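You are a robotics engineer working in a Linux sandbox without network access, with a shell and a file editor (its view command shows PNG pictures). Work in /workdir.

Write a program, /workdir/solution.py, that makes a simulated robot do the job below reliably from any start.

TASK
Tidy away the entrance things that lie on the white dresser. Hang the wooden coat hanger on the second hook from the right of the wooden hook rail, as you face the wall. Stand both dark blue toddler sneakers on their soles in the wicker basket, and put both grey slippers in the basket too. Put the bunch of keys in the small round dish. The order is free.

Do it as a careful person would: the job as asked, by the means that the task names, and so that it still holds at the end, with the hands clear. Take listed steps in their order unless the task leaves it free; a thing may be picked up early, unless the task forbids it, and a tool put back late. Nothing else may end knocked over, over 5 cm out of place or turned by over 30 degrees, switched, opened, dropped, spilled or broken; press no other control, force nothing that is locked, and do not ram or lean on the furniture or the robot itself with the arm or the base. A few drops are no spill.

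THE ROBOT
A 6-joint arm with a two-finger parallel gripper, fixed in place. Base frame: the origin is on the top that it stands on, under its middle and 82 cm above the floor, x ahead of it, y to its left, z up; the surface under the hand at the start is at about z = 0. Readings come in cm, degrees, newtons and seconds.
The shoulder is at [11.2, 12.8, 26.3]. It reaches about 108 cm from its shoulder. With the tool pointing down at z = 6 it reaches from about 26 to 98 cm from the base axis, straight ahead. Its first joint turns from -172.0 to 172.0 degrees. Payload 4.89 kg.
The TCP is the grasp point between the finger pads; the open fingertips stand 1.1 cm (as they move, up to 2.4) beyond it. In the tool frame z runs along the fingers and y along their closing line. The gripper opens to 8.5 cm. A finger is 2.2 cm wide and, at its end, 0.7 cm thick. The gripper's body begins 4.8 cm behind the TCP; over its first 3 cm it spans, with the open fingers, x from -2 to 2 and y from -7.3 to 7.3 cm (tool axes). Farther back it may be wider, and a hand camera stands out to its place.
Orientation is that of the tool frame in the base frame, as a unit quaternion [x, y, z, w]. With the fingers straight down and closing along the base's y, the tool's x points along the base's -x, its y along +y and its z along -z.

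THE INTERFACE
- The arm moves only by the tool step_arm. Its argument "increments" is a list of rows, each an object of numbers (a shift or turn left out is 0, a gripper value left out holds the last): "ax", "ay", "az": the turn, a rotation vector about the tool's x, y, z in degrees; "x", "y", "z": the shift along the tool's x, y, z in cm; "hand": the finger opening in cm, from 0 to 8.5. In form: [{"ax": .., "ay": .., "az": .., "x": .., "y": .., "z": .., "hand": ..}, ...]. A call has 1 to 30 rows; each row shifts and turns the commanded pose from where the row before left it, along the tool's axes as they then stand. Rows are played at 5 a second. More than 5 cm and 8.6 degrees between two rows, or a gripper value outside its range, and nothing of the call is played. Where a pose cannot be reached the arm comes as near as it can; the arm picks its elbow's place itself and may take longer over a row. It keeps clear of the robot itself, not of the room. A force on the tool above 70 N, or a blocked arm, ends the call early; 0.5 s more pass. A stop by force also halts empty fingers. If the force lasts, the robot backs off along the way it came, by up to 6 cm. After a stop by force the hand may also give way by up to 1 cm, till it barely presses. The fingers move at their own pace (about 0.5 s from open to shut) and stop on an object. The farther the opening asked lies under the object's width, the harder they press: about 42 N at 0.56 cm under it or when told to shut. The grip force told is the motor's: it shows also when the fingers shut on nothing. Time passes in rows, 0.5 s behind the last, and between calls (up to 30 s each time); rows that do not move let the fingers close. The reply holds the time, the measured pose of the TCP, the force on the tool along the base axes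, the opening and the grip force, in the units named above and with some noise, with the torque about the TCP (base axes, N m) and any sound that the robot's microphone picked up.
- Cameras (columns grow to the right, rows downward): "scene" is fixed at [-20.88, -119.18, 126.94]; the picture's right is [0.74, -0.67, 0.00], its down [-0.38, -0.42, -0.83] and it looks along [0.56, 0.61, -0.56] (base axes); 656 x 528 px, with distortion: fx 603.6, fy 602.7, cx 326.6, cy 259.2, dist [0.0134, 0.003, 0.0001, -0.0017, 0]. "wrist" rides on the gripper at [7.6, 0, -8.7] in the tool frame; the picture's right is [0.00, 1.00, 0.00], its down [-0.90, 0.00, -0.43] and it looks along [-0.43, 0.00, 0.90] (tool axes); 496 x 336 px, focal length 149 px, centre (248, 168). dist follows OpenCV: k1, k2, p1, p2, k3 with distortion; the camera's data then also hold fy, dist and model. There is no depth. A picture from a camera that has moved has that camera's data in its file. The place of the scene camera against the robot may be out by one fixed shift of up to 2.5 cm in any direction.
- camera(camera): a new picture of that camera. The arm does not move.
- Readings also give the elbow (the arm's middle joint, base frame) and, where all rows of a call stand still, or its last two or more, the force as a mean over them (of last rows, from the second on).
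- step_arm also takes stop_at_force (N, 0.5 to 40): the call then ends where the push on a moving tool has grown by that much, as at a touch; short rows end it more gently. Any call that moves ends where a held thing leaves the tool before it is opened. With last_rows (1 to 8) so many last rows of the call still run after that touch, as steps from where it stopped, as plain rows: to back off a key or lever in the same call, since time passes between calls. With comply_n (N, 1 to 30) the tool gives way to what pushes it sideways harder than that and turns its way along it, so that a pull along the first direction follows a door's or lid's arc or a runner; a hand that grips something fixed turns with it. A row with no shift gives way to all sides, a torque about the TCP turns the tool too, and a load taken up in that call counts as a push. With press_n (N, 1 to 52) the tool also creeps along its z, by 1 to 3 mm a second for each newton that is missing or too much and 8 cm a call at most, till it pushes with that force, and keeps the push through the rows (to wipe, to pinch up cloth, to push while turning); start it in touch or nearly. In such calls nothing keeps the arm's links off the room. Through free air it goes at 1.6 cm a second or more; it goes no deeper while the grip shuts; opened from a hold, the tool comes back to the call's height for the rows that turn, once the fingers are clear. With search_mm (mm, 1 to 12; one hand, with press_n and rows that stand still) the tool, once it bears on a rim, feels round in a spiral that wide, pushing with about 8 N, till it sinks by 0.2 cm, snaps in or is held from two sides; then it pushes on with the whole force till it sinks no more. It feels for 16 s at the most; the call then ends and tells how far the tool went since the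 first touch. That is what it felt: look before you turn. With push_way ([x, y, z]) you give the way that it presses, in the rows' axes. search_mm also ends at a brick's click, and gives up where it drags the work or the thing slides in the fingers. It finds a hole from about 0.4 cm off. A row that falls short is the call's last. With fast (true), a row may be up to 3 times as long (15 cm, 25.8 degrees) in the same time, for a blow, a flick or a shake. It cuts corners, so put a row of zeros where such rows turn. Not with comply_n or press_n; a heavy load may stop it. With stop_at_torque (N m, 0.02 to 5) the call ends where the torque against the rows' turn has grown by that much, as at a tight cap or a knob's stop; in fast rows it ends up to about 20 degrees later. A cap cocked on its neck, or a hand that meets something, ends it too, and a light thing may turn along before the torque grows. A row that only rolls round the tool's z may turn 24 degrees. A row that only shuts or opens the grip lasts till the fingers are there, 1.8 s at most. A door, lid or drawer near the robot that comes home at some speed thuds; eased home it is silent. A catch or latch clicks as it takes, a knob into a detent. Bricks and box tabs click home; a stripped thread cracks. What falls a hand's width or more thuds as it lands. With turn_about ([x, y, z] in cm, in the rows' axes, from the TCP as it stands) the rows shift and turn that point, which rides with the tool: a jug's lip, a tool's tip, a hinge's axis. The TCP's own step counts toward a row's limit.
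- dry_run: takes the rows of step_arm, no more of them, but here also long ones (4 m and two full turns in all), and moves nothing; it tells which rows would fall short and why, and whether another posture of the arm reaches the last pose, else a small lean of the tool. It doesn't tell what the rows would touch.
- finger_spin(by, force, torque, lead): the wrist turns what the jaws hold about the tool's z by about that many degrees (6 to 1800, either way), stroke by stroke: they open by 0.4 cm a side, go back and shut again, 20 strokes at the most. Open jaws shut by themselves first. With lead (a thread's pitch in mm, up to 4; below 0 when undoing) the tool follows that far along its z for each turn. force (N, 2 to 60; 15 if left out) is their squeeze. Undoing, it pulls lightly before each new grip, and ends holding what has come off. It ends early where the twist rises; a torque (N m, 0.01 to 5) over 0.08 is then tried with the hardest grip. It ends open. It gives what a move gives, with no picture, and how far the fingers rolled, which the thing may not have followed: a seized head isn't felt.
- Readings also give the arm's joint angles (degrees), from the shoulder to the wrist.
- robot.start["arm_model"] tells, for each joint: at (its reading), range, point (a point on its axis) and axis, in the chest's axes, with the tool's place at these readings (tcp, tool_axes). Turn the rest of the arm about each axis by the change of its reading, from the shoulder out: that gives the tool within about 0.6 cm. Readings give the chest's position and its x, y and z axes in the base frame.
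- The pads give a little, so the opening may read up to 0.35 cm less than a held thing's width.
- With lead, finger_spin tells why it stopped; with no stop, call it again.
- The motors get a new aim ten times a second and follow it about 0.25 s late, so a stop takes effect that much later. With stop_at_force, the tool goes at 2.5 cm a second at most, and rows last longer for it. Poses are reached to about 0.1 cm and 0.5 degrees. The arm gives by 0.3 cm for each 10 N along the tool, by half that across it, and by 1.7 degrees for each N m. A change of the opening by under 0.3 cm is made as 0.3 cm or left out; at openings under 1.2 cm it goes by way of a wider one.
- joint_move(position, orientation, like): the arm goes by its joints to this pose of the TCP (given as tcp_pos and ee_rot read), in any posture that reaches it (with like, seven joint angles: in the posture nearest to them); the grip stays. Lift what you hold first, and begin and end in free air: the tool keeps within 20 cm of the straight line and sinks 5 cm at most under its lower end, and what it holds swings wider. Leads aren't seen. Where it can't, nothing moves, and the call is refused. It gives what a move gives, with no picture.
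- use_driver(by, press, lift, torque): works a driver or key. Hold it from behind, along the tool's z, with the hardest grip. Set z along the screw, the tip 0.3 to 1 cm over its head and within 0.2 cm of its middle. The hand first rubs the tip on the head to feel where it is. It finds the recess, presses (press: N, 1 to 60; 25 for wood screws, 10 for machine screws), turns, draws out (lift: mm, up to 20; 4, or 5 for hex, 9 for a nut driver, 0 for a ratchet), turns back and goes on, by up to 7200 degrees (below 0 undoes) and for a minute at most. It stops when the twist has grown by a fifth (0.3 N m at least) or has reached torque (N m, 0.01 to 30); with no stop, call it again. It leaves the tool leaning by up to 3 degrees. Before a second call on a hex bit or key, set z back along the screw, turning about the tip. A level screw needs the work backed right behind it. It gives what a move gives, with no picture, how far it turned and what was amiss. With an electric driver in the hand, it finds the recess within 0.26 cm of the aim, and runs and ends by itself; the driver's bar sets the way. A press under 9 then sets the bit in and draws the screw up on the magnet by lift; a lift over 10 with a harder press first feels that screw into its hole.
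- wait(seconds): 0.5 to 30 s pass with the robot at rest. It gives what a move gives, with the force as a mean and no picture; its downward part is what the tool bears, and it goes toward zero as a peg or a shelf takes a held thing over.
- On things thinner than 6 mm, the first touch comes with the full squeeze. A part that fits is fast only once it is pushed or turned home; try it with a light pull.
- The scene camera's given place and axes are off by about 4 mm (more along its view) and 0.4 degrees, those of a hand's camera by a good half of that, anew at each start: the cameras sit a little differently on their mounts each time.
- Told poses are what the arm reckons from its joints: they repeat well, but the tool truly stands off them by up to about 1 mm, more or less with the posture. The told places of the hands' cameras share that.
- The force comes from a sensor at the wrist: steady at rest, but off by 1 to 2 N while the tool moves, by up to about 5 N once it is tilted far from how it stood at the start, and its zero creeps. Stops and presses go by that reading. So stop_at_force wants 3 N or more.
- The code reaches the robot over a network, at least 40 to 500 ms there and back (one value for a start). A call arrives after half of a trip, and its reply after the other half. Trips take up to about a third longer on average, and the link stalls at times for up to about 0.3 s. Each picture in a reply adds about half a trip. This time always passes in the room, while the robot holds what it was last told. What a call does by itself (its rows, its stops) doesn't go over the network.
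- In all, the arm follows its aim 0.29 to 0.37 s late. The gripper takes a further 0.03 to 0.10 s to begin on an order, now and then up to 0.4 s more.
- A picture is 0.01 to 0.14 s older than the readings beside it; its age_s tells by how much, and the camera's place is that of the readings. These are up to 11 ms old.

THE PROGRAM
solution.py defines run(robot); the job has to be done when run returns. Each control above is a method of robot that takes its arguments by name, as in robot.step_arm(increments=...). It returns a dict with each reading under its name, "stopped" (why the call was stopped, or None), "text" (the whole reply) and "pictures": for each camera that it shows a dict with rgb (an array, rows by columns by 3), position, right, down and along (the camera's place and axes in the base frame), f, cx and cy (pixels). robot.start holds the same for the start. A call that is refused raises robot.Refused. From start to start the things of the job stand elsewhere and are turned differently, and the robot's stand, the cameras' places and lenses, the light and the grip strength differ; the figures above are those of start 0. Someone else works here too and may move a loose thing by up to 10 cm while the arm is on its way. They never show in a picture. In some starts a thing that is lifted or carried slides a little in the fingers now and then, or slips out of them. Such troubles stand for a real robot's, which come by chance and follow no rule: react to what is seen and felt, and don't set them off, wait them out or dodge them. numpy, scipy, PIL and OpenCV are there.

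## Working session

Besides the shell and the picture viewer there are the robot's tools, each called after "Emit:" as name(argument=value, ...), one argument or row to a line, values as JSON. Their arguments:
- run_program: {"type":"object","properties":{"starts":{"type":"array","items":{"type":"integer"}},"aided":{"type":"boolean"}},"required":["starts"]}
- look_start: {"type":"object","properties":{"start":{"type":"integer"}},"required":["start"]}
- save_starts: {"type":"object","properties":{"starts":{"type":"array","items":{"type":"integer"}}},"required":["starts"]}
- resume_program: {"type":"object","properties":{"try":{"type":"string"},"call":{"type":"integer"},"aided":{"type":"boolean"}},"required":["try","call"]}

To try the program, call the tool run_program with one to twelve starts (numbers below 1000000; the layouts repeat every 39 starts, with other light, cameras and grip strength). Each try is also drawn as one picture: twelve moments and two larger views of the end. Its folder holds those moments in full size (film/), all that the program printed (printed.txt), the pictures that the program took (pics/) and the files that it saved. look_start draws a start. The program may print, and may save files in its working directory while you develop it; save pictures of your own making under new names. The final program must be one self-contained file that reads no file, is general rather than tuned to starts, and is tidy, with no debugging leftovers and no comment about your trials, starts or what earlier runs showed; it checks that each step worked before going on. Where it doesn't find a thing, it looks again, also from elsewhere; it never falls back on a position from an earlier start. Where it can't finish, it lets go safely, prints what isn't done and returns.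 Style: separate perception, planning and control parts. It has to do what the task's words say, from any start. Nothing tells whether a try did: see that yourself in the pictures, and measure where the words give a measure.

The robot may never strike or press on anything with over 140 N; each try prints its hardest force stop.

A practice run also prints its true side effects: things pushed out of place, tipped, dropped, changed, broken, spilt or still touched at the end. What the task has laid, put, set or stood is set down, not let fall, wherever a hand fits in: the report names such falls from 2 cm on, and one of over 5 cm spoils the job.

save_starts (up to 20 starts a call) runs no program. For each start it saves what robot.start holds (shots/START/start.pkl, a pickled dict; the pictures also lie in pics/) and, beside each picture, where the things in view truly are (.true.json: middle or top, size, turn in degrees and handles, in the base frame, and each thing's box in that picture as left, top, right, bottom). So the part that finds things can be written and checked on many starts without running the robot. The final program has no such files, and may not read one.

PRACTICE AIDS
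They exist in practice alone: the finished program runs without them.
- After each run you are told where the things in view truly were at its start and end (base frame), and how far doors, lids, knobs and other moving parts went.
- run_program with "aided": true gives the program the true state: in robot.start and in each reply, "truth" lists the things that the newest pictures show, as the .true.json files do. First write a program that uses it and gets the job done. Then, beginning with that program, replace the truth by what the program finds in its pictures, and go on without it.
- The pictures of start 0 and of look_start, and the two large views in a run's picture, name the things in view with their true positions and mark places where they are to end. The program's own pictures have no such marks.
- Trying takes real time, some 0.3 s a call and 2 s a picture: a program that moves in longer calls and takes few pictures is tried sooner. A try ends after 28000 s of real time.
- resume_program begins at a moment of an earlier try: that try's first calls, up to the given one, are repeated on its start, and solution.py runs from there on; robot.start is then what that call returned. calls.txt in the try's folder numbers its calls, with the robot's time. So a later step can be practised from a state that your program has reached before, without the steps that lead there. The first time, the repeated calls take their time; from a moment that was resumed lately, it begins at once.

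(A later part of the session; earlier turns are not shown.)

```bash
cd /workdir/dev; cat src/40_planning.py
```

```text
# =============================================================================
# Planning: what is in the way, routes, and where to look, grip and let go
# =============================================================================

ROBOT_STAND = [Box(Pose(), (-16, -19, 0), (19, 14, 10.5)),      # base plate
               Box(Pose(), (-1.5, -7.5, 0), (13.5, 7.5, 33)),   # first joint
               Box(Pose(), (-12, -19, 0), (-4, -11, 85)),       # mast
               Box(Pose(), (-14, -21, 82), (0, -7, 98))]        # mast head
UPPER_ARM_BALLS = np.vstack([[[0, 14, 0, 6.3]], ball_row((0, 13.8, 8), (0, 13.8, 35), 4.8, 5),
                             [[0, 14, UPPER_ARM, 6.3]]])
FOREARM_BALLS = np.vstack([[[0, 2, 0, 6.2]], ball_row((0, 0.7, 8), (0, 0.7, 32), 4.2, 5),
                           ball_row((0, -1.5, FOREARM), (0, 6, FOREARM), 4.3, 3)])
WRIST_BALLS = ball_row((-2.2, 0, 0), (6, 0, 0), 4.3, 3)
FINGER_BALLS = 12                          # the first of hand_balls


def hand_balls(opening):
    """Balls that cover the hand, in the tool frame."""
    tip, pad = fingertip(opening), opening / 2
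    sides = list(itertools.product((-1, 1), (-1, 1)))
    knuckle = (4.7 + 0.13 * opening - 0.004 * opening ** 2 + 0.35, -6.3 - 0.28 * opening)
    balls = [[0.5 * a, b * (pad + 0.65), tip - back, 0.65]
             for back in (0.65, 1.9, 3.2) for a, b in sides]
    for y, z in np.linspace((pad + 2.15, tip - 5.1), knuckle, 3):
        balls += [[a, b * y, z, 1.1] for a, b in sides]
    balls += [[0, 2.2, -8.8, 3.0], [0, -2.2, -8.8, 3.0], [-4, 0, -10.7, 2.1],
              [8.2, 0.6, -10, 2.0], [8.2, -0.6, -10, 2.0], [5.3, 0, -12, 1.2]]
    return np.vstack([balls, ball_row((0, 0, -12.8), (0, 0, -26.5), 4.3, 5)])


def placed(balls, frame):
    return np.c_[frame.world(balls[:, :3]), balls[:, 3]]


def robot_balls(q, tool, opening):
    """Balls that cover what the wrist camera can see of the robot."""
    balls = [placed(hand_balls(opening)[:-8], tool)]
    if q is not None:
        upper, fore = link_frames(q)[:2]
        balls += [placed(UPPER_ARM_BALLS, upper), placed(FOREARM_BALLS, fore)]
    return np.vstack(balls)


def ball_gap(some, others):
    spans = cdist(some[:, :3], others[:, :3]) - some[:, 3:] - others[:, 3]
    return float(spans.min(initial=np.inf))


def box_gap(balls, boxes):
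    return min([float((box.distance(balls[:, :3]) - balls[:, 3]).min()) for box in boxes],
               default=np.inf)


@dataclass
class Obstacles:
    """What the robot has to keep off, besides itself and the dresser's top."""
    boxes: list = field(default_factory=list)
    balls: np.ndarray = field(default_factory=lambda: np.zeros((0, 4)))

    def gap(self, balls):
        return min(box_gap(balls, self.boxes), ball_gap(balls, self.balls))

    def clearance(self, q, opening, load=None):
        """The least gap of the robot, with its load, to anything."""
        upper, fore, wrist, tool = link_frames(q)
        upper, fore = placed(UPPER_ARM_BALLS, upper), placed(FOREARM_BALLS, fore)
        wrist, hand = placed(WRIST_BALLS, wrist), placed(hand_balls(opening), tool)
        arm = np.vstack([upper[3:], fore, wrist, hand[FINGER_BALLS:]])
        front = hand if load is None else np.vstack([hand, placed(load, tool)])
        every = np.vstack([upper[3:], fore, wrist, front])
        return min(self.gap(every), float((arm[:, 2] - arm[:, 3]).min()),
                   box_gap(every, ROBOT_STAND), ball_gap(np.vstack([wrist, front]), upper),
                   ball_gap(front, fore[:6]), ball_gap(front, fore[6:]) + 0.8, wrist_gap(q))

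    def clearance_along(self, poses, opening, load=None):
        """The least gap, or spare reach, over tool poses that follow each other."""
        path = joints_along(poses)
        if path is None:
            return -np.inf
        return min(min(self.clearance(q, opening, load), spare_reach(q)) for q in path)


def wall_boxes(wall, with_fittings=True):
    """The wall, and the layer before it in which hooks and cupboards stand out."""
    boxes = [Box(wall, (-200, 0, -10), (200, 50, 250))]
    if with_fittings:
        boxes.append(Box(wall, (-200, -11.5, 36), (200, 0, 80)))
    return boxes


def basket_walls(basket):
    walls = []
    for turn in range(4):
        out, half = BASKET_INSIDE[turn % 2], BASKET_OUTSIDE[1 - turn % 2]
        foot = basket @ Pose(R=rot_z(90 * turn)) @ Pose((out, 0, 0), rot_y(BASKET_FLARE))
        walls.append(Box(foot, (0, -half, 0), (1.5, half, BASKET_HEIGHT + 0.2)))
    return walls


def near_obstacles(scene, *without):
    """For work close to the dresser, each thing counts with its own shape."""
    things = [sighting.balls for sighting in scene.sightings(*without)]
    return Obstacles(wall_boxes(scene.wall) + basket_walls(scene.basket.pose),
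                     np.vstack([scene.clutter, *things]))


def travel_obstacles(scene):
    """For free travel, everything on the dresser counts as one layer of clutter."""
    if scene.wall is None:
        return Obstacles()
    clutter = Box(Pose(), (-200, -200, -10), (200, 200, CLUTTER_HEIGHT))
    basket = Box(scene.basket.pose, (*-BASKET_OUTSIDE, 0), (*BASKET_OUTSIDE, BASKET_HEIGHT))
    return Obstacles(wall_boxes(scene.wall) + [clutter, basket])


def plan_route(start, goal, obstacles, opening, load=None):
    """Joint angles to pass through from start to goal, or None if no way is clear."""
    def gap(q):
        return obstacles.clearance(q, opening, load)

    def clear(a, b):
        steps = np.linspace(a, b, 2 + int(np.abs(b - a) @ (0.4, 0.4, 0.3, 0.15, 0.15, 0.15)))
        near_end = np.minimum(np.abs(steps - start).max(1), np.abs(steps - goal).max(1)) < 12
        return all(gap(q) >= (end_margin if near else margin) for q, near in zip(steps, near_end))

    def shifted(q, inward, rise):
        tool = tool_at(q)
        return joints_for(tool.moved(rise * UP - inward * heading(bearing(tool.p - SHOULDER))))

    ends = min(gap(start), gap(goal))
    margin, end_margin = np.clip(ends - 0.3, 0.8, 2.0), min(ends - 0.3, 2.0)
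    routes = [[start, goal]]
    for inward, rise in [(0, 6), (0, 12), (8, 8), (8, 18), (18, 0), (18, 12), (-10, 12), (30, 10)]:
        a, b = shifted(start, inward, rise), shifted(goal, inward, rise)
        routes += [[start, *via, goal] for via in ([a], [b], [a, b])
                   if all(q is not None for q in via)]
    for swing, lift, bend in itertools.product((0, -25, 25, -50, 50), (5, 25), (105, 75)):
        hub = (start + goal) / 2
        hub[:5] = hub[0] + swing, lift, bend, lift + bend, 90
        routes.append([start, hub, goal])
        routes.append([start, np.r_[hub[:5], start[5]], np.r_[hub[:5], goal[5]], goal])
    routes.sort(key=lambda r: np.sum(np.abs(np.diff(r, axis=0)) @ (1, 1, 0.7, 0.3, 0.3, 0.1)))
    return next((r for r in routes if all(map(clear, r, r[1:]))), None)


def plan_look(target, toward, distance, obstacles, now, wide=None):
    """A tool pose whose camera sees target from about that direction and distance.

    The target comes to lie in the part of the picture that the hand leaves free,
    and the picture's long side along the direction wide, if one is given.
    """
    toward = unit(toward)
    side = unit(np.cross(toward, UP if abs(toward[2]) < 0.9 else (1, 0, 0)))
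    base = np.c_[side, np.cross(toward, side), toward]
    options = []
    for tilt in range(0, 61, 10):
        for way, roll, scale in itertools.product(range(0, 360 if tilt else 1, 45),
                                                  range(0, 360, 30), (1, 1.25, 1.55)):
            axes = base @ rot_z(way) @ rot_x(tilt) @ rot_z(roll - way)
            pose = Pose(target - axes @ (LENS + (0, 0, distance * scale)), axes)
            q = joints_for(pose)
            if q is not None:
                effort = np.abs(q - now) @ (0.05, 0.05, 0.05, 0.05, 0.05, 0.08)
                askew = 0 if wide is None else 50 * (1 - (axes[:, 1] @ wide) ** 2)
                options.append((askew + tilt + 60 * (scale - 1) + effort, q, pose))
    options.sort(key=lambda option: option[0])
    return next((pose for _, q, pose in options
                 if obstacles.clearance(q, FULL_OPENING) > 2.5), None)


@dataclass
class Grasp:
    """Where the tool takes a thing, how wide it opens, and where it comes from."""
    tool: Pose
    opening: float
    hover: Pose
    near: Pose
    slide: np.ndarray = None         # for a thing that is only drawn along: by how much

    @staticmethod
    def at(tool, opening, run=7.0):
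        return Grasp(tool, opening, tool.back(run).moved((13 - run) * UP), tool.back(run))

    def carried(self, motion):
        """The same grasp of the thing after it has made a motion."""
        return replace(self, tool=motion @ self.tool, hover=motion @ self.hover, near=motion @ self.near)

    def clearance(self, obstacles, enough):
        gap = obstacles.clearance_along([self.tool], self.opening)
        if gap < enough:
            return gap
        poses = [self.hover, *self.near.line_to(self.tool, 4)]
        return obstacles.clearance_along(poses, self.opening)


@dataclass
class Drop:
    """Where the tool sets a thing down, and where it comes from."""
    tool: Pose
    hover: Pose


def best_of(options, clearance_of, enough, least=0.0):
    """The cheapest (cost, option) that is clear enough, else the best trade of both.

    clearance_of takes an option and the gap under which it is of no interest.
    """
    chosen, value = None, -np.inf
    for cost, option in sorted(options, key=lambda pair: pair[0]):
        wanted = max(least, (value + cost) / 30)
        if wanted >= enough:
            break
        gap = clearance_of(option, wanted)
        if gap >= wanted:
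            chosen, value = option, 30 * min(gap, enough) - cost
    return chosen


def best_grasp(options, make, obstacles, enough, least=0.0):
    option = best_of(options, lambda o, wanted: make(*o).clearance(obstacles, wanted), enough, least)
    return None if option is None else make(*option)


def low_grasp(point, yaw, pitch, opening, lean=0.0):
    """A grasp whose open fingertips reach down to the height of the point."""
    low_corner = FINGER_HALF_WIDTH * abs(sin(pitch)) + opening / 2 * abs(sin(lean))
    tips = Pose(np.add(point, low_corner * UP), tool_axes(yaw, pitch, lean))
    return Grasp.at(tips.back(fingertip(opening)), opening, run=5.0)


# ---- Shoes ------------------------------------------------------------------

def roll_of(shoe):
    """How far a shoe is rolled about its length."""
    return bearing((shoe.R[2, 2], shoe.R[2, 1]))


def plan_shoe_grasp(sighting, obstacles):
    """Take a shoe across its waist, tilting only as far as room and reach ask."""
    kind, shoe = sighting.kind, sighting.pose
    roll = roll_of(shoe)
    square = (roll + 45) % 90 - 45                   # the lean at which the pads lie flat on it
    if abs(roll) < 45:
        places = [(x, 0, 4.0 if kind is SNEAKER else 3.6) for x in (-1.5, -2.5, -3.8)]
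    else:                                            # shallow, to leave its lower edge free
        places = [(x, sin(roll) * (kind is SNEAKER), 2.1) for x in (1.2, 2.6)]
    options = []
    for flip, place, skew, (opening, aside), pitch, lean in itertools.product(
            (0, 180), places, (0, -7, 7), ((7.2, 0), (6.2, 0), (7.8, 1.1), (7.8, -1.1)),
            (0, 12, 24, 36, -12, -24), (0, 8, -8, 16, -16, 24, -24, 32, -32)):
        askew = abs(lean - square * cos(flip))
        cost = (10 * (flip > 0) + 5 * places.index(place) + abs(skew) + 8 * (opening != 7.2)
                + 0.5 * abs(pitch) + 1.2 * askew)
        options.append((cost, (flip, place, skew, opening, aside, pitch, lean)))

    def grasp(flip, place, skew, opening, aside, pitch, lean):
        point = shoe.world(place) + aside * heading(shoe.yaw + 90)
        low_corner = fingertip(4) + (opening / 2 + 0.7) * abs(sin(lean)) + 0.4 * abs(sin(pitch))
        point[2] = max(point[2], sighting.floor + low_corner + 0.5)
        return Grasp.at(Pose(point, tool_axes(shoe.yaw + flip + skew, pitch, lean)), opening)

    return best_grasp(options, grasp, obstacles, enough=1.2, least=-0.3)


def plan_shoe_drop(load, now, frame, spots, obstacles, most_tilt, leans):
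    """Set a held shoe down across a frame's x, on one of its spots: (cost, x, y).

    Beside a wall the hand only has room if it leans away, and the shoe with it.
    Of equally good ways, the one nearest to the tool's pose now is taken.
    """
    kind, hold, width = load.kind, load.hold, load.free_opening
    balls, corners = load.balls, hold.world(kind.corners)
    middle = hold.world(kind.corners.mean(0) * UP)
    toe_turn, here = bearing(tool_axes(0) @ hold.R[:, 0]), frame.local(now.world(middle))
    options = []
    for toe, lean, pitch in itertools.product((90, -90), range(-leans, leans + 1, 4),
                                              range(-36, 37, 6)):
        axes = frame.R @ tool_axes(toe - toe_turn, pitch, lean)
        shoe = Pose(R=axes @ hold.R)
        slope = np.degrees(np.arcsin(abs(shoe.R[2, 0])))
        if shoe.tilt <= most_tilt and slope < 20:
            cost = (1.5 if kind is SNEAKER else 0.3) * abs(roll_of(shoe)) + 1.5 * slope \
                + 0.2 * abs(lean) + 0.1 * abs(pitch) + 0.15 * now.gap(Pose(R=axes))[1]
            options += [(cost + extra + 0.8 * np.hypot(x - here[0], y - here[1]), (axes, x, y))
                        for extra, x, y in spots]

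    def drop(axes, x, y):
        spot = frame.world((x, y, 0)) - axes @ middle
        spot[2] = frame.p[2] - (corners @ axes.T)[:, 2].min()
        return Drop(Pose(spot, axes), Pose(spot + (BASKET_HEIGHT + 2.0) * UP, axes))

    def clearance(option, wanted):
        d = drop(*option)
        gap = obstacles.clearance_along([d.tool], width)
        if gap < wanted:
            return gap
        return min(gap, obstacles.clearance_along(d.hover.line_to(d.tool), width - 1, balls) + 0.4)

    option = best_of(options, clearance, enough=0.7, least=-0.6)
    return None if option is None else drop(*option)


def plan_shoe_in_basket(load, now, basket, obstacles):
    """Slippers go to the basket's ends; that leaves its middle for the sneakers to stand in."""
    if load.kind is SLIPPER:
        slots, most_tilt = (10.8, 10.4, 9.6, 8.5, 6.5, 4.0, 0.0), 180
    else:
        slots, most_tilt = (3.75, 4.3, 3.2, 5.2, 2.2, 0.0, 6.5, 8.0), 16
    spots = [(12 * abs(slot - slots[0]) + 5 * abs(across), side * slot, across)
             for slot in slots for side in (1, -1) for across in (0, 0.8, -0.8)]
    floor = basket.moved(BASKET_FLOOR * UP)
    return plan_shoe_drop(load, now, floor, spots, obstacles, most_tilt, leans=28)


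def plan_shoe_aside(load, now, wall, obstacles):
    """Stand a shoe on a free part of the dresser, so nearly upright that it rolls onto its sole."""
    front = wall.local(SHOULDER)[1] + 2
    places = [p for p in Box(wall, (-30, front, 0), (60, -30, 0)).floor(3).reshape(-1, 3)
              if 42 < apart(p, SHOULDER) < 80]
    place = max(places, key=lambda p: obstacles.gap(np.array([[*p[:2], 3, 0]])))
    frame = Pose(place, rot_z(bearing(place - SHOULDER)))
    spots = [(abs(x) + abs(y), x, y) for x in (0, -5, 5) for y in (0, -5, 5)]
    return plan_shoe_drop(load, now, frame, spots, obstacles, most_tilt=180, leans=56)


# ---- The hanger -------------------------------------------------------------

HANGER_OPENING = 6.3

# The way of the loop's middle onto a hook, in the hook's frame, and how far the
# hanger's foot is swung out from the wall, so that its wood clears the lower prong.
THREADING = np.array([[0.0, -16.0, 70.4, 26], [0.0, -9.7, 70.4, 26], [0.0, -8.2, 69.5, 26],
                      [0.2, -7.0, 68.1, 26], [0.5, -6.25, 66.5, 26], [0.6, -5.5, 65.2, 23],
                      [0.5, -4.9, 64.3, 14]])


def plan_threading(hook, hold, obstacles, skews=(0, 4, -4, 8, -8, 12, -12)):
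    """Tool poses that bring a held hanger before the bare wall, to the hook and onto it.

    The hanger is turned a little askew to the wall if the arm asks for that.
    """
    def path(skew):
        return [hanger_at(hook, hold.R[2, 2] > 0, *step, skew) @ hold.inverse()
                for step in (THREADING[0] - (0, 2, 12, 0), *THREADING)]

    skew = best_of([(abs(skew), skew) for skew in skews],
                   lambda skew, _: obstacles.clearance_along(path(skew), HANGER_OPENING),
                   enough=1.2, least=0.3)
    return None if skew is None else path(skew)


def plan_hanger_grasp(sighting, obstacles, hook, at_wall):
    """Take an arm of the hanger near its middle, so that the hand can also hang it up."""
    hanger = sighting.pose
    face_up = hanger if hanger.tilt < 90 else hanger @ HANGER_OVERTURNED
    options = [(2.5 * (out - 5.5) + abs(pitch) + 2 * abs(lean), (side, out, pitch, lean))
               for side, out, pitch, lean in itertools.product(
                   (-1, 1), (5.5, 6.5, 7.5, 9, 10.5), range(-24, 33, 4), (0, 5, -5, 10, -10))]

    def grasp(side, out, pitch, lean):
        point = face_up.world((side * out, -0.98 - (out - 5) * np.tan(np.radians(HANGER_SLOPE)), 0))
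        inward = face_up.R @ (-side * cos(HANGER_SLOPE), sin(HANGER_SLOPE), 0)
        rise = 0.15 + (fingertip(3.5) - fingertip(HANGER_OPENING)) * cos(pitch)
        return low_grasp(point + rise * UP, bearing(inward), pitch, HANGER_OPENING, lean)

    def clearance(option, wanted):
        g = grasp(*option)
        gap = g.clearance(obstacles, wanted)
        if gap < wanted or plan_threading(hook, g.tool.inverse() @ hanger, at_wall, skews=(0,)):
            return gap
        return -np.inf

    option = best_of(options, clearance, enough=1.2)
    return None if option is None else grasp(*option)


# ---- The keys ---------------------------------------------------------------

def plan_keys_pinch(sighting, obstacles):
    """Pinch the flat keys between their ring and an upper key's tip; that takes an upright hand."""
    options = [(0.2 * abs(angle) + 2 * pitch, (angle, side, pitch))
               for angle, side, pitch in itertools.product(KEY_FAN[1:], (90, -90), (0, 4))]

    def grasp(angle, side, pitch):
        middle = sighting.pose.world(KEY_RING + (KEY_LENGTH - KEY_RING_RADIUS) / 2 * heading(angle))
        yaw = sighting.pose.yaw + angle + side
        return low_grasp((*middle[:2], 0), yaw, pitch, FULL_OPENING)

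    return best_grasp(options, grasp, obstacles, enough=1.0, least=0.2)


def plan_keys_slide(sighting, obstacles, wall):
    """Press the shut fingers on the keys and draw them to where they can be pinched.

    They go no nearer to the dresser's front edge than they, or the robot, already are.
    """
    keys = sighting.pose
    inward = bearing(SHOULDER - keys.p)
    front = min(wall.local(keys.p)[1], wall.local(SHOULDER)[1])

    def room(shift, wanted):
        end = replace(sighting, pose=keys.moved(shift))
        if wall.local(end.pose.p)[1] < front or plan_keys_pinch(end, obstacles) is None:
            return -np.inf
        start = obstacles.gap(sighting.balls)
        way = min(obstacles.gap(sighting.balls + (*share * shift, 0)) for share in np.linspace(0.2, 1, 9))
        return way if way < start - 0.1 else max(way, 1.0)

    shifts = [(length + 0.1 * abs(turn), length * heading(inward + turn))
              for length in range(4, 32, 2) for turn in range(-75, 76, 15)
              if apart(keys.p + length * heading(inward + turn), SHOULDER) < 88]
    shift = best_of(shifts, room, enough=1.5, least=0.2)
    if shift is None:
        return None

    def press(turn, pitch):
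        axes = tool_axes(inward + 180 + turn, pitch)
        edge = (-FINGER_HALF_WIDTH * np.sign(pitch), 0, fingertip(0))
        return Grasp.at(Pose(keys.world((-0.6, 0.4, KEYS_HEIGHT)) - axes @ edge, axes), 0.0, run=4.0)

    def clearance(option, wanted):
        g = press(*option)
        return min(g.clearance(obstacles, wanted), g.carried(Pose(shift / 2)).clearance(obstacles, wanted),
                   g.carried(Pose(shift)).clearance(obstacles, wanted))

    options = [(pitch + 0.1 * abs(turn), (turn, pitch))
               for pitch in range(5, 61, 5) for turn in range(-40, 41, 5)]
    option = best_of(options, clearance, enough=1.0)
    return None if option is None else replace(press(*option), slide=shift)


def plan_keys_grasp(sighting, obstacles, wall):
    return plan_keys_pinch(sighting, obstacles) or plan_keys_slide(sighting, obstacles, wall)


def plan_keys_drop(dish, load, now, obstacles):
    """Lower the keys over the dish's middle till the opened fingertips are just over its side."""
    outward, width = bearing(dish.p - SHOULDER), load.free_opening
    middle = load.hold.world((-0.1, 0, 0.35))
    tips = block((-FINGER_HALF_WIDTH, FINGER_HALF_WIDTH), (-width / 2 - 0.7, width / 2 + 0.7),
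                 (fingertip(width - 1),))

    def drop(turn, pitch):
        axes = tool_axes(outward + turn, pitch)
        reach = (tips - middle) @ axes.T
        side = np.interp(np.hypot(reach[:, 0], reach[:, 1]), (DISH_FLOOR_RADIUS, DISH_RADIUS),
                         (DISH_FLOOR, DISH_HEIGHT))
        tool = Pose(dish.p + (side - reach[:, 2]).max() * UP - axes @ middle, axes)
        return Drop(tool, tool.back(4).moved(8 * UP))

    def clearance(option, wanted):
        d = drop(*option)
        return obstacles.clearance_along(d.hover.line_to(d.tool, 3), width)

    options = [(pitch + 0.02 * abs(wrap(outward + turn - now.yaw)), (turn, pitch))
               for pitch in range(0, 61, 3) for turn in range(-180, 180, 5 if pitch else 20)]
    option = best_of(options, clearance, enough=1.0)
    return None if option is None else drop(*option)


def plan_keys_carry(load, now, drop, obstacles):
    """Tool poses that take the keys to above their drop, no higher than the dish's rim asks.

    They are only held by the fingertips, so they are kept close over the bare dresser.
    """
    balls = placed(load.balls, Pose(R=drop.tool.R))
    height = DISH_HEIGHT + 0.4 - (balls[:, 2] - balls[:, 3]).min()
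    start, end = (Pose((*pose.p[:2], height), pose.R) for pose in (now, drop.tool))
    aside = heading(bearing(end.p - start.p) + 90)

    def path(detour, turned):
        corner = Pose(start.toward(end, 0.5).p + detour * aside, start.toward(end, turned).R)
        return [*start.line_to(corner, 7)[:-1], *corner.line_to(end, 7)]

    options = [(2 * abs(detour) - turned, (detour, turned))
               for detour in range(-15, 16, 3) for turned in (0.5, 1)]
    option = best_of(options, lambda o, _: obstacles.clearance_along(path(*o), load.free_opening,
                                                                     load.balls), 3.0, least=0.5)
    return None if option is None else path(*option)
```

```bash
cd /workdir/dev; cat src/30_perception.py
```

```text
# =============================================================================
# Perception: fitting the shapes of the things to pictures of the wrist camera
# =============================================================================

def ramp(value, zero, one):
    return np.clip((value - zero) / (one - zero), 0, 1)


@dataclass
class Pixels:
    """What is known of each pixel of a picture."""
    light: np.ndarray            # 1 is as light as the dresser's top nearby
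    red: np.ndarray              # the logs of red and of blue over green
    blue: np.ndarray

    def neutral(self, width, glow=0.0):
        """How colourless it is, leaving out a warm glow such as wicker casts."""
        warmth = np.clip((self.red - self.blue) / 2, 0, glow)
        return ramp(np.hypot(self.red - warmth, self.blue + warmth), 2 * width, width)

    def contrast(self):
        light = np.log(cv2.GaussianBlur(self.light, (0, 0), 0.6))
        return cv2.morphologyEx(light, cv2.MORPH_GRADIENT, np.ones((3, 3), np.uint8))

    def lines(self):
        """The depth of thin dark lines, and the steepness of steps."""
        light = np.log(self.light)
        filled = cv2.morphologyEx(light, cv2.MORPH_CLOSE, np.ones((5, 5), np.uint8))
        steep = np.hypot(cv2.Sobel(filled, -1, 1, 0), cv2.Sobel(filled, -1, 0, 1)) / 8
        return cv2.GaussianBlur(filled - light + steep, (0, 0), 0.5)


COLOURS = {                      # how well a pixel suits each colour, from 0 to 1
    "any": lambda p: np.ones_like(p.light),
    "white": lambda p: ramp(p.light, 0.5, 0.85) * p.neutral(0.07),
    "smooth": lambda p: ramp(p.light, 0.5, 0.8) * p.neutral(0.07) * ramp(p.contrast(), 0.14, 0.05),
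    "grey": lambda p: ramp(p.light, 0.3, 0.45) * ramp(p.light, 1.0, 0.78) * p.neutral(0.07, 0.05),
    "dark": lambda p: ramp(p.light, 0.55, 0.3) * p.neutral(0.13),
    "black": lambda p: ramp(p.light, 0.5, 0.25) * ramp(p.red, 0.28, 0.12),
    "clutter": lambda p: np.maximum(ramp(p.light, 0.4, 0.28), 1 - p.neutral(0.12))
    * (1 - COLOURS["wicker"](p)) * (1 - COLOURS["wood"](p)),
    "metal": lambda p: ramp(p.light, 0.95, 0.55),
    "line": lambda p: 1 - 0.02 / np.maximum(p.lines() + 0.005, 0.02),
    "navy": lambda p: (ramp(p.light, 0.72, 0.45) * ramp(p.blue, -0.05, 0.08)
                       * ramp(p.red, -0.25, -0.1)),
    "blue": lambda p: ramp(p.blue - p.red, 0.05, 0.3) * ramp(p.blue, 0, 0.1),
    "brass": lambda p: ramp(p.red - p.blue, 0.05, 0.3),
    "wicker": lambda p: (ramp(p.blue, -0.1, -0.27) * ramp(p.red, 0.03, 0.13)
                         * ramp(p.red + p.blue, 0.25, 0.05)),
    "wood": lambda p: (ramp(p.red, 0.07, 0.2) * ramp(p.red, 0.9, 0.65) * ramp(p.blue, 0.02, -0.07)
                       * ramp(p.red + p.blue, -0.15, -0.03)),
}


class View:
    """A picture with its camera, freed of colour cast, and what the robot hides in it."""

    def __init__(self, picture, robot_balls):
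        self.frame = Pose(picture["position"],
                          np.c_[picture["right"], picture["down"], picture["along"]])
        self.focal = float(picture["f"])
        self.centre = np.array([picture["cx"], picture["cy"]], float) - 0.5
        rgb = np.asarray(picture["rgb"], np.float32) + 8
        self.free = self._free_pixels(rgb.shape[:2], robot_balls)
        self.pixels = self._balanced(rgb)
        self._maps = {}

    def _free_pixels(self, shape, robot_balls):
        free = np.ones(shape, np.uint8)
        corners = unit(np.vstack([block((-1, 1), (-1, 1), (-1, 1)), np.eye(3), -np.eye(3)]))
        for *middle, radius in robot_balls:
            local = self.frame.local(middle + 1.15 * radius * corners)
            if local[:, 2].min() > 0.3:
                pixels = self.project(self.frame.world(local)).clip(-5000, 5000)
                cv2.fillConvexPoly(free, cv2.convexHull(pixels.astype(np.int32)), 0)
        return cv2.erode(free, np.ones((3, 3), np.uint8)).astype(np.float32)

    def _balanced(self, rgb):
        light = rgb.mean(2)
        soft = cv2.GaussianBlur(rgb, (0, 0), 0.7)
        tint = np.log(soft[..., ::2] / soft[..., 1:2])
        bright = (self.free > 0) & (light > np.median(light[self.free > 0])) & (light < 250)
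        cast = np.zeros(2, np.float32)
        for reach in (0.16, 0.1, 0.06, 0.04):
            near = bright & (np.abs(tint - cast).max(2) < reach)
            if near.sum() > 200:
                cast = np.median(tint[near], axis=0)
        plain = np.where(np.abs(tint - cast).max(2) < 0.08, soft.mean(2), 0) * self.free
        white = np.percentile(plain[plain > 0], 75) if plain.any() else light.max()
        nearby = cv2.morphologyEx(cv2.medianBlur(plain.astype(np.float32), 5), cv2.MORPH_CLOSE,
                                  np.ones((61, 61), np.uint8))
        nearby = cv2.GaussianBlur(nearby.clip(0.7 * white, 1.25 * white), (0, 0), 8)
        return Pixels(light / nearby, tint[..., 0] - cast[0], tint[..., 1] - cast[1])

    def project(self, points):
        local = self.frame.local(points)
        return self.centre + self.focal * local[..., :2] / np.maximum(local[..., 2:], 0.05)

    def depth(self, points):
        return self.frame.local(points)[..., 2]

    def suits(self, colour):
        """Per pixel: how well it suits the colour, its lightness and warmth, and if it counts."""
        if colour not in self._maps:
            p = self.pixels
            layers = COLOURS[colour](p), np.log(p.light), (p.red - p.blue) / 2, self.free
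            self._maps[colour] = np.dstack(layers).astype(np.float32)
        return self._maps[colour]

    def sample(self, colour, pixels):
        """The values of suits at a table of pixels, with lightness and warmth as a pair."""
        values = cv2.remap(self.suits(colour), pixels.astype(np.float32), None, cv2.INTER_LINEAR)
        return values[..., 0], values[..., 1:3], values[..., 3]


@dataclass
class Probes:
    """Points of a thing at which a view is asked whether it shows the thing there."""
    colour: str
    points: np.ndarray           # in the thing's frame
    weights: np.ndarray
    outward: np.ndarray = None   # on an outline: the way out of it in the picture,
    inner: np.ndarray = None     # and how many pixels inward the middle lies
    thin: bool = False


class Outline:
    """The outline of a convex piece in a view."""

    def __init__(self, view, pose, corners):
        pixels = view.project(pose.world(corners)).clip(-3000, 3000)
        order = cv2.convexHull(pixels.astype(np.float32), returnPoints=False).ravel()
        self.corners, self.pixels = corners[order], pixels[order]
        self.sides = np.roll(self.pixels, -1, 0) - self.pixels
        self.outward = unit(self.sides[:, ::-1] * (1, -1))

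    def inset(self, pixels):
        """How far inside it each pixel lies."""
        return ((self.pixels - pixels[:, None]) * self.outward).sum(2).min(1)

    def spread(self):
        """Points evenly along it, with the way out at each."""
        marks = np.r_[0, np.cumsum(np.linalg.norm(self.sides, axis=1) + 1e-9)]
        count = int(np.clip(marks[-1] / 3, 12, 70))
        at = np.interp((np.arange(count) + 0.5) / count * marks[-1], marks, range(len(marks)))
        index, share = at.astype(int), (at % 1)[:, None]
        points = (1 - share) * self.corners[index] + share * np.roll(self.corners, -1, 0)[index]
        return points, self.outward[index]


def wire_probes(view, pose, wire):
    marks = np.r_[0, np.cumsum(np.linalg.norm(np.diff(wire.points, axis=0), axis=1))]
    count = int(np.clip(marks[-1] / 0.7, 4, 24))
    at = (np.arange(count) + 0.5) / count * marks[-1]
    points, ahead = (np.column_stack([np.interp(s, marks, axis) for axis in wire.points.T])
                     for s in (at, at + 0.05))
    eye = pose.local(view.frame.p)
    side = unit(np.cross(ahead - points, eye - points)) * wire.radius
    rims = np.vstack([points + side, points - side])
    across = view.project(pose.world(rims)) - view.project(pose.world(np.vstack([points] * 2)))
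    return Probes(wire.colour, rims, np.full(2 * count, wire.weight * marks[-1] / count),
                  unit(across), np.linalg.norm(across, axis=1), thin=True)


def probes_of(kind, view, pose):
    """The probes along a thing's visible outlines and over its faces."""
    eye = pose.local(view.frame.p)
    shown = [piece for piece in kind.pieces if piece.facing is None
             or unit(eye - piece.corners.mean(0)) @ piece.facing > 0.2]
    outlines = [Outline(view, pose, piece.corners) if isinstance(piece, Solid) else None
                for piece in shown]
    found = []
    for index, (piece, outline) in enumerate(zip(shown, outlines)):
        if outline is None:
            groups = [wire_probes(view, pose, piece)]
        else:
            points, outward = outline.spread()
            length = np.linalg.norm(np.roll(points, 1, 0) - points, axis=1) * piece.weight
            middle = points.mean(0)
            inner = ((view.project(pose.world(points)) - view.project(pose.world(middle)))
                     * outward).sum(1)
            face = middle + (points - middle) * np.resize((0.8, 0.3, 0.6), len(points))[:, None]
            groups = [Probes(piece.colour, points, length * piece.outlined, outward, inner),
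                      Probes(piece.colour, face, length)]
        for probes in groups:
            pixels = view.project(pose.world(probes.points))
            for other, cover in enumerate(outlines):
                merges = shown[other].colour == piece.colour and probes.outward is not None
                hides = other > index and shown[other].colour != piece.colour
                if cover is not None and other != index and (merges or hides):
                    ahead = pixels if probes.outward is None else pixels + probes.outward
                    probes.weights[cover.inset(ahead) > 0.3] = 0
            if probes.weights.any():
                found.append(probes)
    return found


def agreement(kind, views, pose, shifts, turns, slack):
    """How well the views show the thing, for poses near pose, and how much of it they see.

    The poses are given as shifts and turns in the thing's frame; slack (cm) is
    how far from an outline its two sides are compared.
    """
    sums = np.zeros((2, 2, len(shifts)))     # of outlines and faces: score and weight
    most_seen = 0.0
    for view in views:
        total = seen = 0.0
        nearness = min(1.0, 30 / np.linalg.norm(pose.world(kind.balls[:, :3]) - view.frame.p, axis=1).min())
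        for probes in probes_of(kind, view, pose):
            points = pose.world(probes.points @ turns.transpose(0, 2, 1) + shifts[:, None])
            pixels, depth = view.project(points), view.depth(pose.world(probes.points))
            weights = probes.weights * (depth > 2) * nearness
            if probes.outward is None:
                score, _, free = view.sample(probes.colour, pixels)
            else:
                reach = np.maximum(slack * view.focal / np.maximum(depth, 2), 1.0)[:, None]
                inward = probes.inner[:, None] if probes.thin else np.minimum(reach, probes.inner[:, None])
                suits, tone, free = view.sample(probes.colour, pixels - inward * probes.outward)
                beyond, tone_beyond, free_beyond = view.sample(
                    probes.colour, pixels + np.maximum(2 * reach - inward, reach) * probes.outward)
                step = np.linalg.norm(tone - tone_beyond, axis=-1)
                score = 0.5 * (suits - beyond) + 0.6 * suits * step / (step + 0.25)
                free = free * free_beyond
            sums[int(probes.outward is None)] += (score * free) @ weights, free @ weights
            total += weights.sum()
            seen += free.mean(0) @ weights
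        most_seen = max(most_seen, seen / (total + 1e-9))
    outline, face = sums[:, 0] / (sums[:, 1] + 3)
    return 0.7 * outline + 0.3 * face, most_seen


@dataclass
class Sighting:
    """Where a thing seems to be, how well the pictures agree, and how much of it they show."""
    kind: Kind
    pose: Pose
    score: float
    seen: float

    @property
    def balls(self):
        return placed(self.kind.balls, self.pose)

    @property
    def floor(self):
        """The height of its lowest point."""
        return float(self.pose.world(self.kind.corners)[:, 2].min())

    @property
    def middle(self):
        return self.balls[:, :3].mean(0)

    def convincing(self, strictness=1.0):
        return self.score > strictness * self.kind.convincing and self.seen > 0.4

    def overlaps(self, other):
        return ball_gap(self.balls, other.balls) < -1.0


def level_freedom(pose, shift, turn):
    """Shifts and turns, in a thing's frame, that slide it over a level surface."""
    x, y, z = pose.R
    return np.array([[*x * shift, 0, 0, 0], [*y * shift, 0, 0, 0], [0, 0, 0, *z * turn]])


def settling_freedom(pose):
    """How a thing may shift and tip as it is let go."""
    return np.vstack([level_freedom(pose, 0.6, 4), [*pose.R[2] * 0.3, 0, 0, 0],
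                      [0, 0, 0, 10, 0, 0], [0, 0, 0, 0, 4, 0]])


def clearest(views, points, count=3):
    """The few views that show the points from nearest and most fully."""
    def worth(view):
        free = view.sample("any", view.project(points)[None])[2] * (view.depth(points) > 2)
        return free.mean() ** 2 / np.linalg.norm(points.mean(0) - view.frame.p) ** 2

    return sorted(views, key=worth, reverse=True)[:count]


def judge(kind, views, pose, slack=0.0):
    """The sighting of a thing at just that pose."""
    views = clearest(views, pose.world(kind.balls[:, :3]))
    score, seen = agreement(kind, views, pose, np.zeros((1, 3)), np.eye(3)[None], slack)
    return Sighting(kind, pose, float(score[0]), seen)


def refine(kind, views, pose, freedom, rounds=8, caution=0.0):
    """Improve a pose along the rows of freedom (shift and turn), each a typical error.

    With caution, each such error that it departs by has to gain that much score.
    """
    views = clearest(views, pose.world(kind.balls[:, :3]))
    random = np.random.default_rng(0)
    count = 40 * len(freedom)
    spread, departure = np.eye(len(freedom)), np.zeros(len(freedom))
    for _ in range(rounds):
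        draws = random.standard_normal((count, len(freedom))) @ spread
        draws[0] = 0
        steps = draws @ freedom
        turns = Rotation.from_rotvec(steps[:, 3:], degrees=True).as_matrix()
        slack = 0.6 * np.linalg.norm(steps[:, :3].std(0))
        scores, _ = agreement(kind, views, pose, steps[:, :3], turns, slack)
        scores -= caution * np.hypot(0.5, departure + draws).sum(1)
        elite = draws[np.argsort(-scores)[:count // 8]]
        departure += elite.mean(0)
        step = elite.mean(0) @ freedom
        pose = pose @ Pose(step[:3], Rotation.from_rotvec(step[3:], degrees=True).as_matrix())
        spread = np.linalg.cholesky(0.75 * np.cov(elite.T) + 0.22 * spread.T @ spread).T
    return judge(kind, views, pose)


def seen_from_above(views, colour, points):
    """The mean of how well the views suit a colour at a table of points."""
    total, count = 0.0, 0.02
    for view in views:
        suits, _, free = view.sample(colour, view.project(points))
        weight = free * np.maximum(unit(view.frame.p - points)[..., 2], 0) ** 4
        weight = weight * (view.depth(points) > 2)
        total, count = total + suits * weight, count + weight
    return (total / count).astype(np.float32)


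def footprints(kind, pose, cell):
    """Per colour of a thing: a piece of it, its height, and the mask from above."""
    shapes = [(piece, pose.world(piece.corners if isinstance(piece, Solid) else piece.points))
              for piece in kind.pieces
              if piece.facing is None or (pose.R @ piece.facing)[2] > 0.5]
    half = int(max(np.abs(points[:, :2]).max() for _, points in shapes) / cell) + 4
    masks, looks = {}, {}
    for piece, points in shapes:
        mask = np.zeros((2 * half + 1,) * 2, np.uint8)
        cells = np.round(16 * (points[:, :2] / cell + half)).astype(np.int32)
        if isinstance(piece, Solid):
            cv2.fillConvexPoly(mask, cv2.convexHull(cells), 1, shift=4)
        else:
            cv2.polylines(mask, [cells], False, 1, shift=4)
        masks = {colour: other & ~mask for colour, other in masks.items()} | {
            piece.colour: masks.get(piece.colour, 0) | mask}
        looks[piece.colour] = piece, points[:, 2].mean()
    return [(*looks[colour], mask) for colour, mask in masks.items() if mask.any()]


def proposals(kind, views, area, rest, cell, count):
    """Rough poses at which a thing, resting in one way, may lie on the floor of an area."""
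    grid = area.floor(cell)
    yaws = np.arange(0, kind.period, 12)
    layers, scores = {}, []
    for yaw in yaws:
        score = 0
        for piece, height, mask in footprints(kind, Pose(R=rot_z(yaw)) @ rest, cell):
            if piece.colour not in layers:
                layers[piece.colour] = seen_from_above(views, piece.colour, grid + height * UP)
            ring = ndimage.binary_dilation(mask, iterations=3) & (mask == 0)
            kernel = piece.weight * (mask / mask.sum() - piece.outlined * ring / ring.sum())
            score = score + cv2.filter2D(layers[piece.colour], -1, kernel.astype(np.float32),
                                         borderType=cv2.BORDER_REPLICATE)
        scores.append(score)
    scores = np.array(scores)
    peaks = np.argwhere((scores == ndimage.maximum_filter(scores, (7, 5, 5), mode="wrap"))
                        & (scores > 0.05))
    peaks = peaks[np.argsort(-scores[tuple(peaks.T)])][:count]
    return [Pose(grid[row, column], area.frame.R @ rot_z(yaws[turn])) @ rest
            for turn, row, column in peaks]


def distinct(sightings, taken=()):
    """The sightings that run neither into a better one nor into what is taken."""
    kept = []
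    for sighting in sorted(sightings, key=lambda s: -s.score):
        if not any(sighting.overlaps(other) for other in [*kept, *taken]):
            kept.append(sighting)
    return kept


def search(kind, views, area, rests=(Pose(),), count=8):
    """Sightings of a kind of thing on the floor of an area, the best first."""
    rough = [refine(kind, views, pose, level_freedom(pose, 1.3 * kind.cell, 8), rounds=3)
             for rest in rests for pose in proposals(kind, views, area, rest, kind.cell, count)]
    rough.sort(key=lambda sighting: -sighting.score)
    return distinct([refine(kind, views, s.pose, level_freedom(s.pose, 0.6 * kind.cell, 4), rounds=5)
                     for s in rough[:count // 2 + len(rests)]])


def around(point, reach, height=0.0):
    """The square area about a point."""
    return Box(Pose((point[0], point[1], 0)), (-reach, -reach, height), (reach, reach, height))


def best(sightings):
    return max(sightings, key=lambda sighting: sighting.score)


def refine_held(kind, view, tool, hold):
    """The sighting of a held thing, which can slide along the pads and pivot between them."""
    def fit(start, caution):
        axes, grip = start.R, start.local((0, 0, 0))     # the tool's, in the thing's frame
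        shifts = [[*axis * size, 0, 0, 0] for axis, size in zip(axes, (0.5, 0.15, 0.4))]
        turns = [[*np.cross(grip, np.radians(axis * size)), *axis * size]
                 for axis, size in zip(axes, (2.0, 5.0, 1.5))]
        return refine(kind, [view], tool @ start, np.array(shifts + turns), 14, caution)

    stayed = fit(hold, 0.0 if kind is HANGER else 0.03)  # the hanger always sags
    slid = best(fit(Pose((0, 0, 1), rot_y(pivot)) @ hold, 0.01) for pivot in (0, -14, -28, 14))
    return slid if slid.score > stayed.score + 0.05 else stayed


def came_along(left, view, rise):
    """Whether a thing that was let go has followed the hand as that rose."""
    freedom = 2 * settling_freedom(left.pose)
    now = best(refine(left.kind, [view], left.pose.moved(share * rise * UP), freedom, rounds=12)
               for share in (0, 0.5, 1, 1.2))
    return now.convincing(0.8) and now.middle[2] - left.middle[2] > 0.5 * rise


def find_hanging(views, hook):
    """The hanger if it hangs on the hook, else None."""
    freedom = np.diag([0.6, 0.6, 0.6, 3, 6, 3])
    found = best(refine(HANGER, views, hanger_at(hook, overturned, *HANGING), freedom, rounds=12)
                 for overturned in (False, True))
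    x, y, z = hook.local(found.pose.world(HANGER_LOOP))
    return found if found.convincing() and abs(x) < 2 and -7.5 < y and abs(z - 64) < 2 else None


def find_rail(views, wall):
    """The best sighting of the rail on a wall that is roughly known."""
    starts = [wall @ Pose((x, y, 0)) for x in np.arange(-27.5, 28, 5.5) for y in (-5, 0, 5)]
    starts.sort(key=lambda pose: -judge(RAIL, views, pose, slack=3).score)
    return best(refine(RAIL, views, pose, level_freedom(pose, 2.5, 2)) for pose in starts[:3])


def measure_wall(views, wall):
    """The wall's frame from close views of the rail, allowing for a camera that nods a little."""
    freedom = np.vstack([level_freedom(wall, 0.35, 0.5), [0, 0, 0.25, 0, 0, 0]])
    rail = best(refine(RAIL, views, wall @ Pose((0, depth, 0)), freedom, rounds=10)
                for depth in np.arange(-2.4, 2.5, 0.8))
    return Pose((*rail.pose.p[:2], 0), rail.pose.R)


def find_clutter(views, area, known):
    """Balls that fill what stands in an area besides the known things."""
    cell, heights = 1.6, np.arange(0.8, CLUTTER_HEIGHT - 1, 1.6)
    grid = area.floor(cell)
    top = np.zeros(grid.shape[:2])
    for below, height in zip([0, *heights], heights):
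        points = grid + height * UP
        shown = empty = 0
        for view in views:
            suits, _, free = view.sample("clutter", view.project(points))
            counts = (free > 0.99) & (view.depth(points) > 2)
            shown, empty = shown + counts, empty + counts * (1 - suits)
        top[(shown >= 2) & (empty < 0.28 * shown) & (top == below)] = height
    top[~ndimage.binary_opening(top > 0, np.ones((2, 2)))] = 0
    balls = np.c_[(grid + top[..., None] * UP)[top > 0], np.full((top > 0).sum(), 0.9)]
    for thing in known:
        spans = np.linalg.norm(balls[:, None, :2] - thing[:, :2], axis=-1) - thing[:, 3]
        balls = balls[spans.min(1) > 2.0]
    return balls
```

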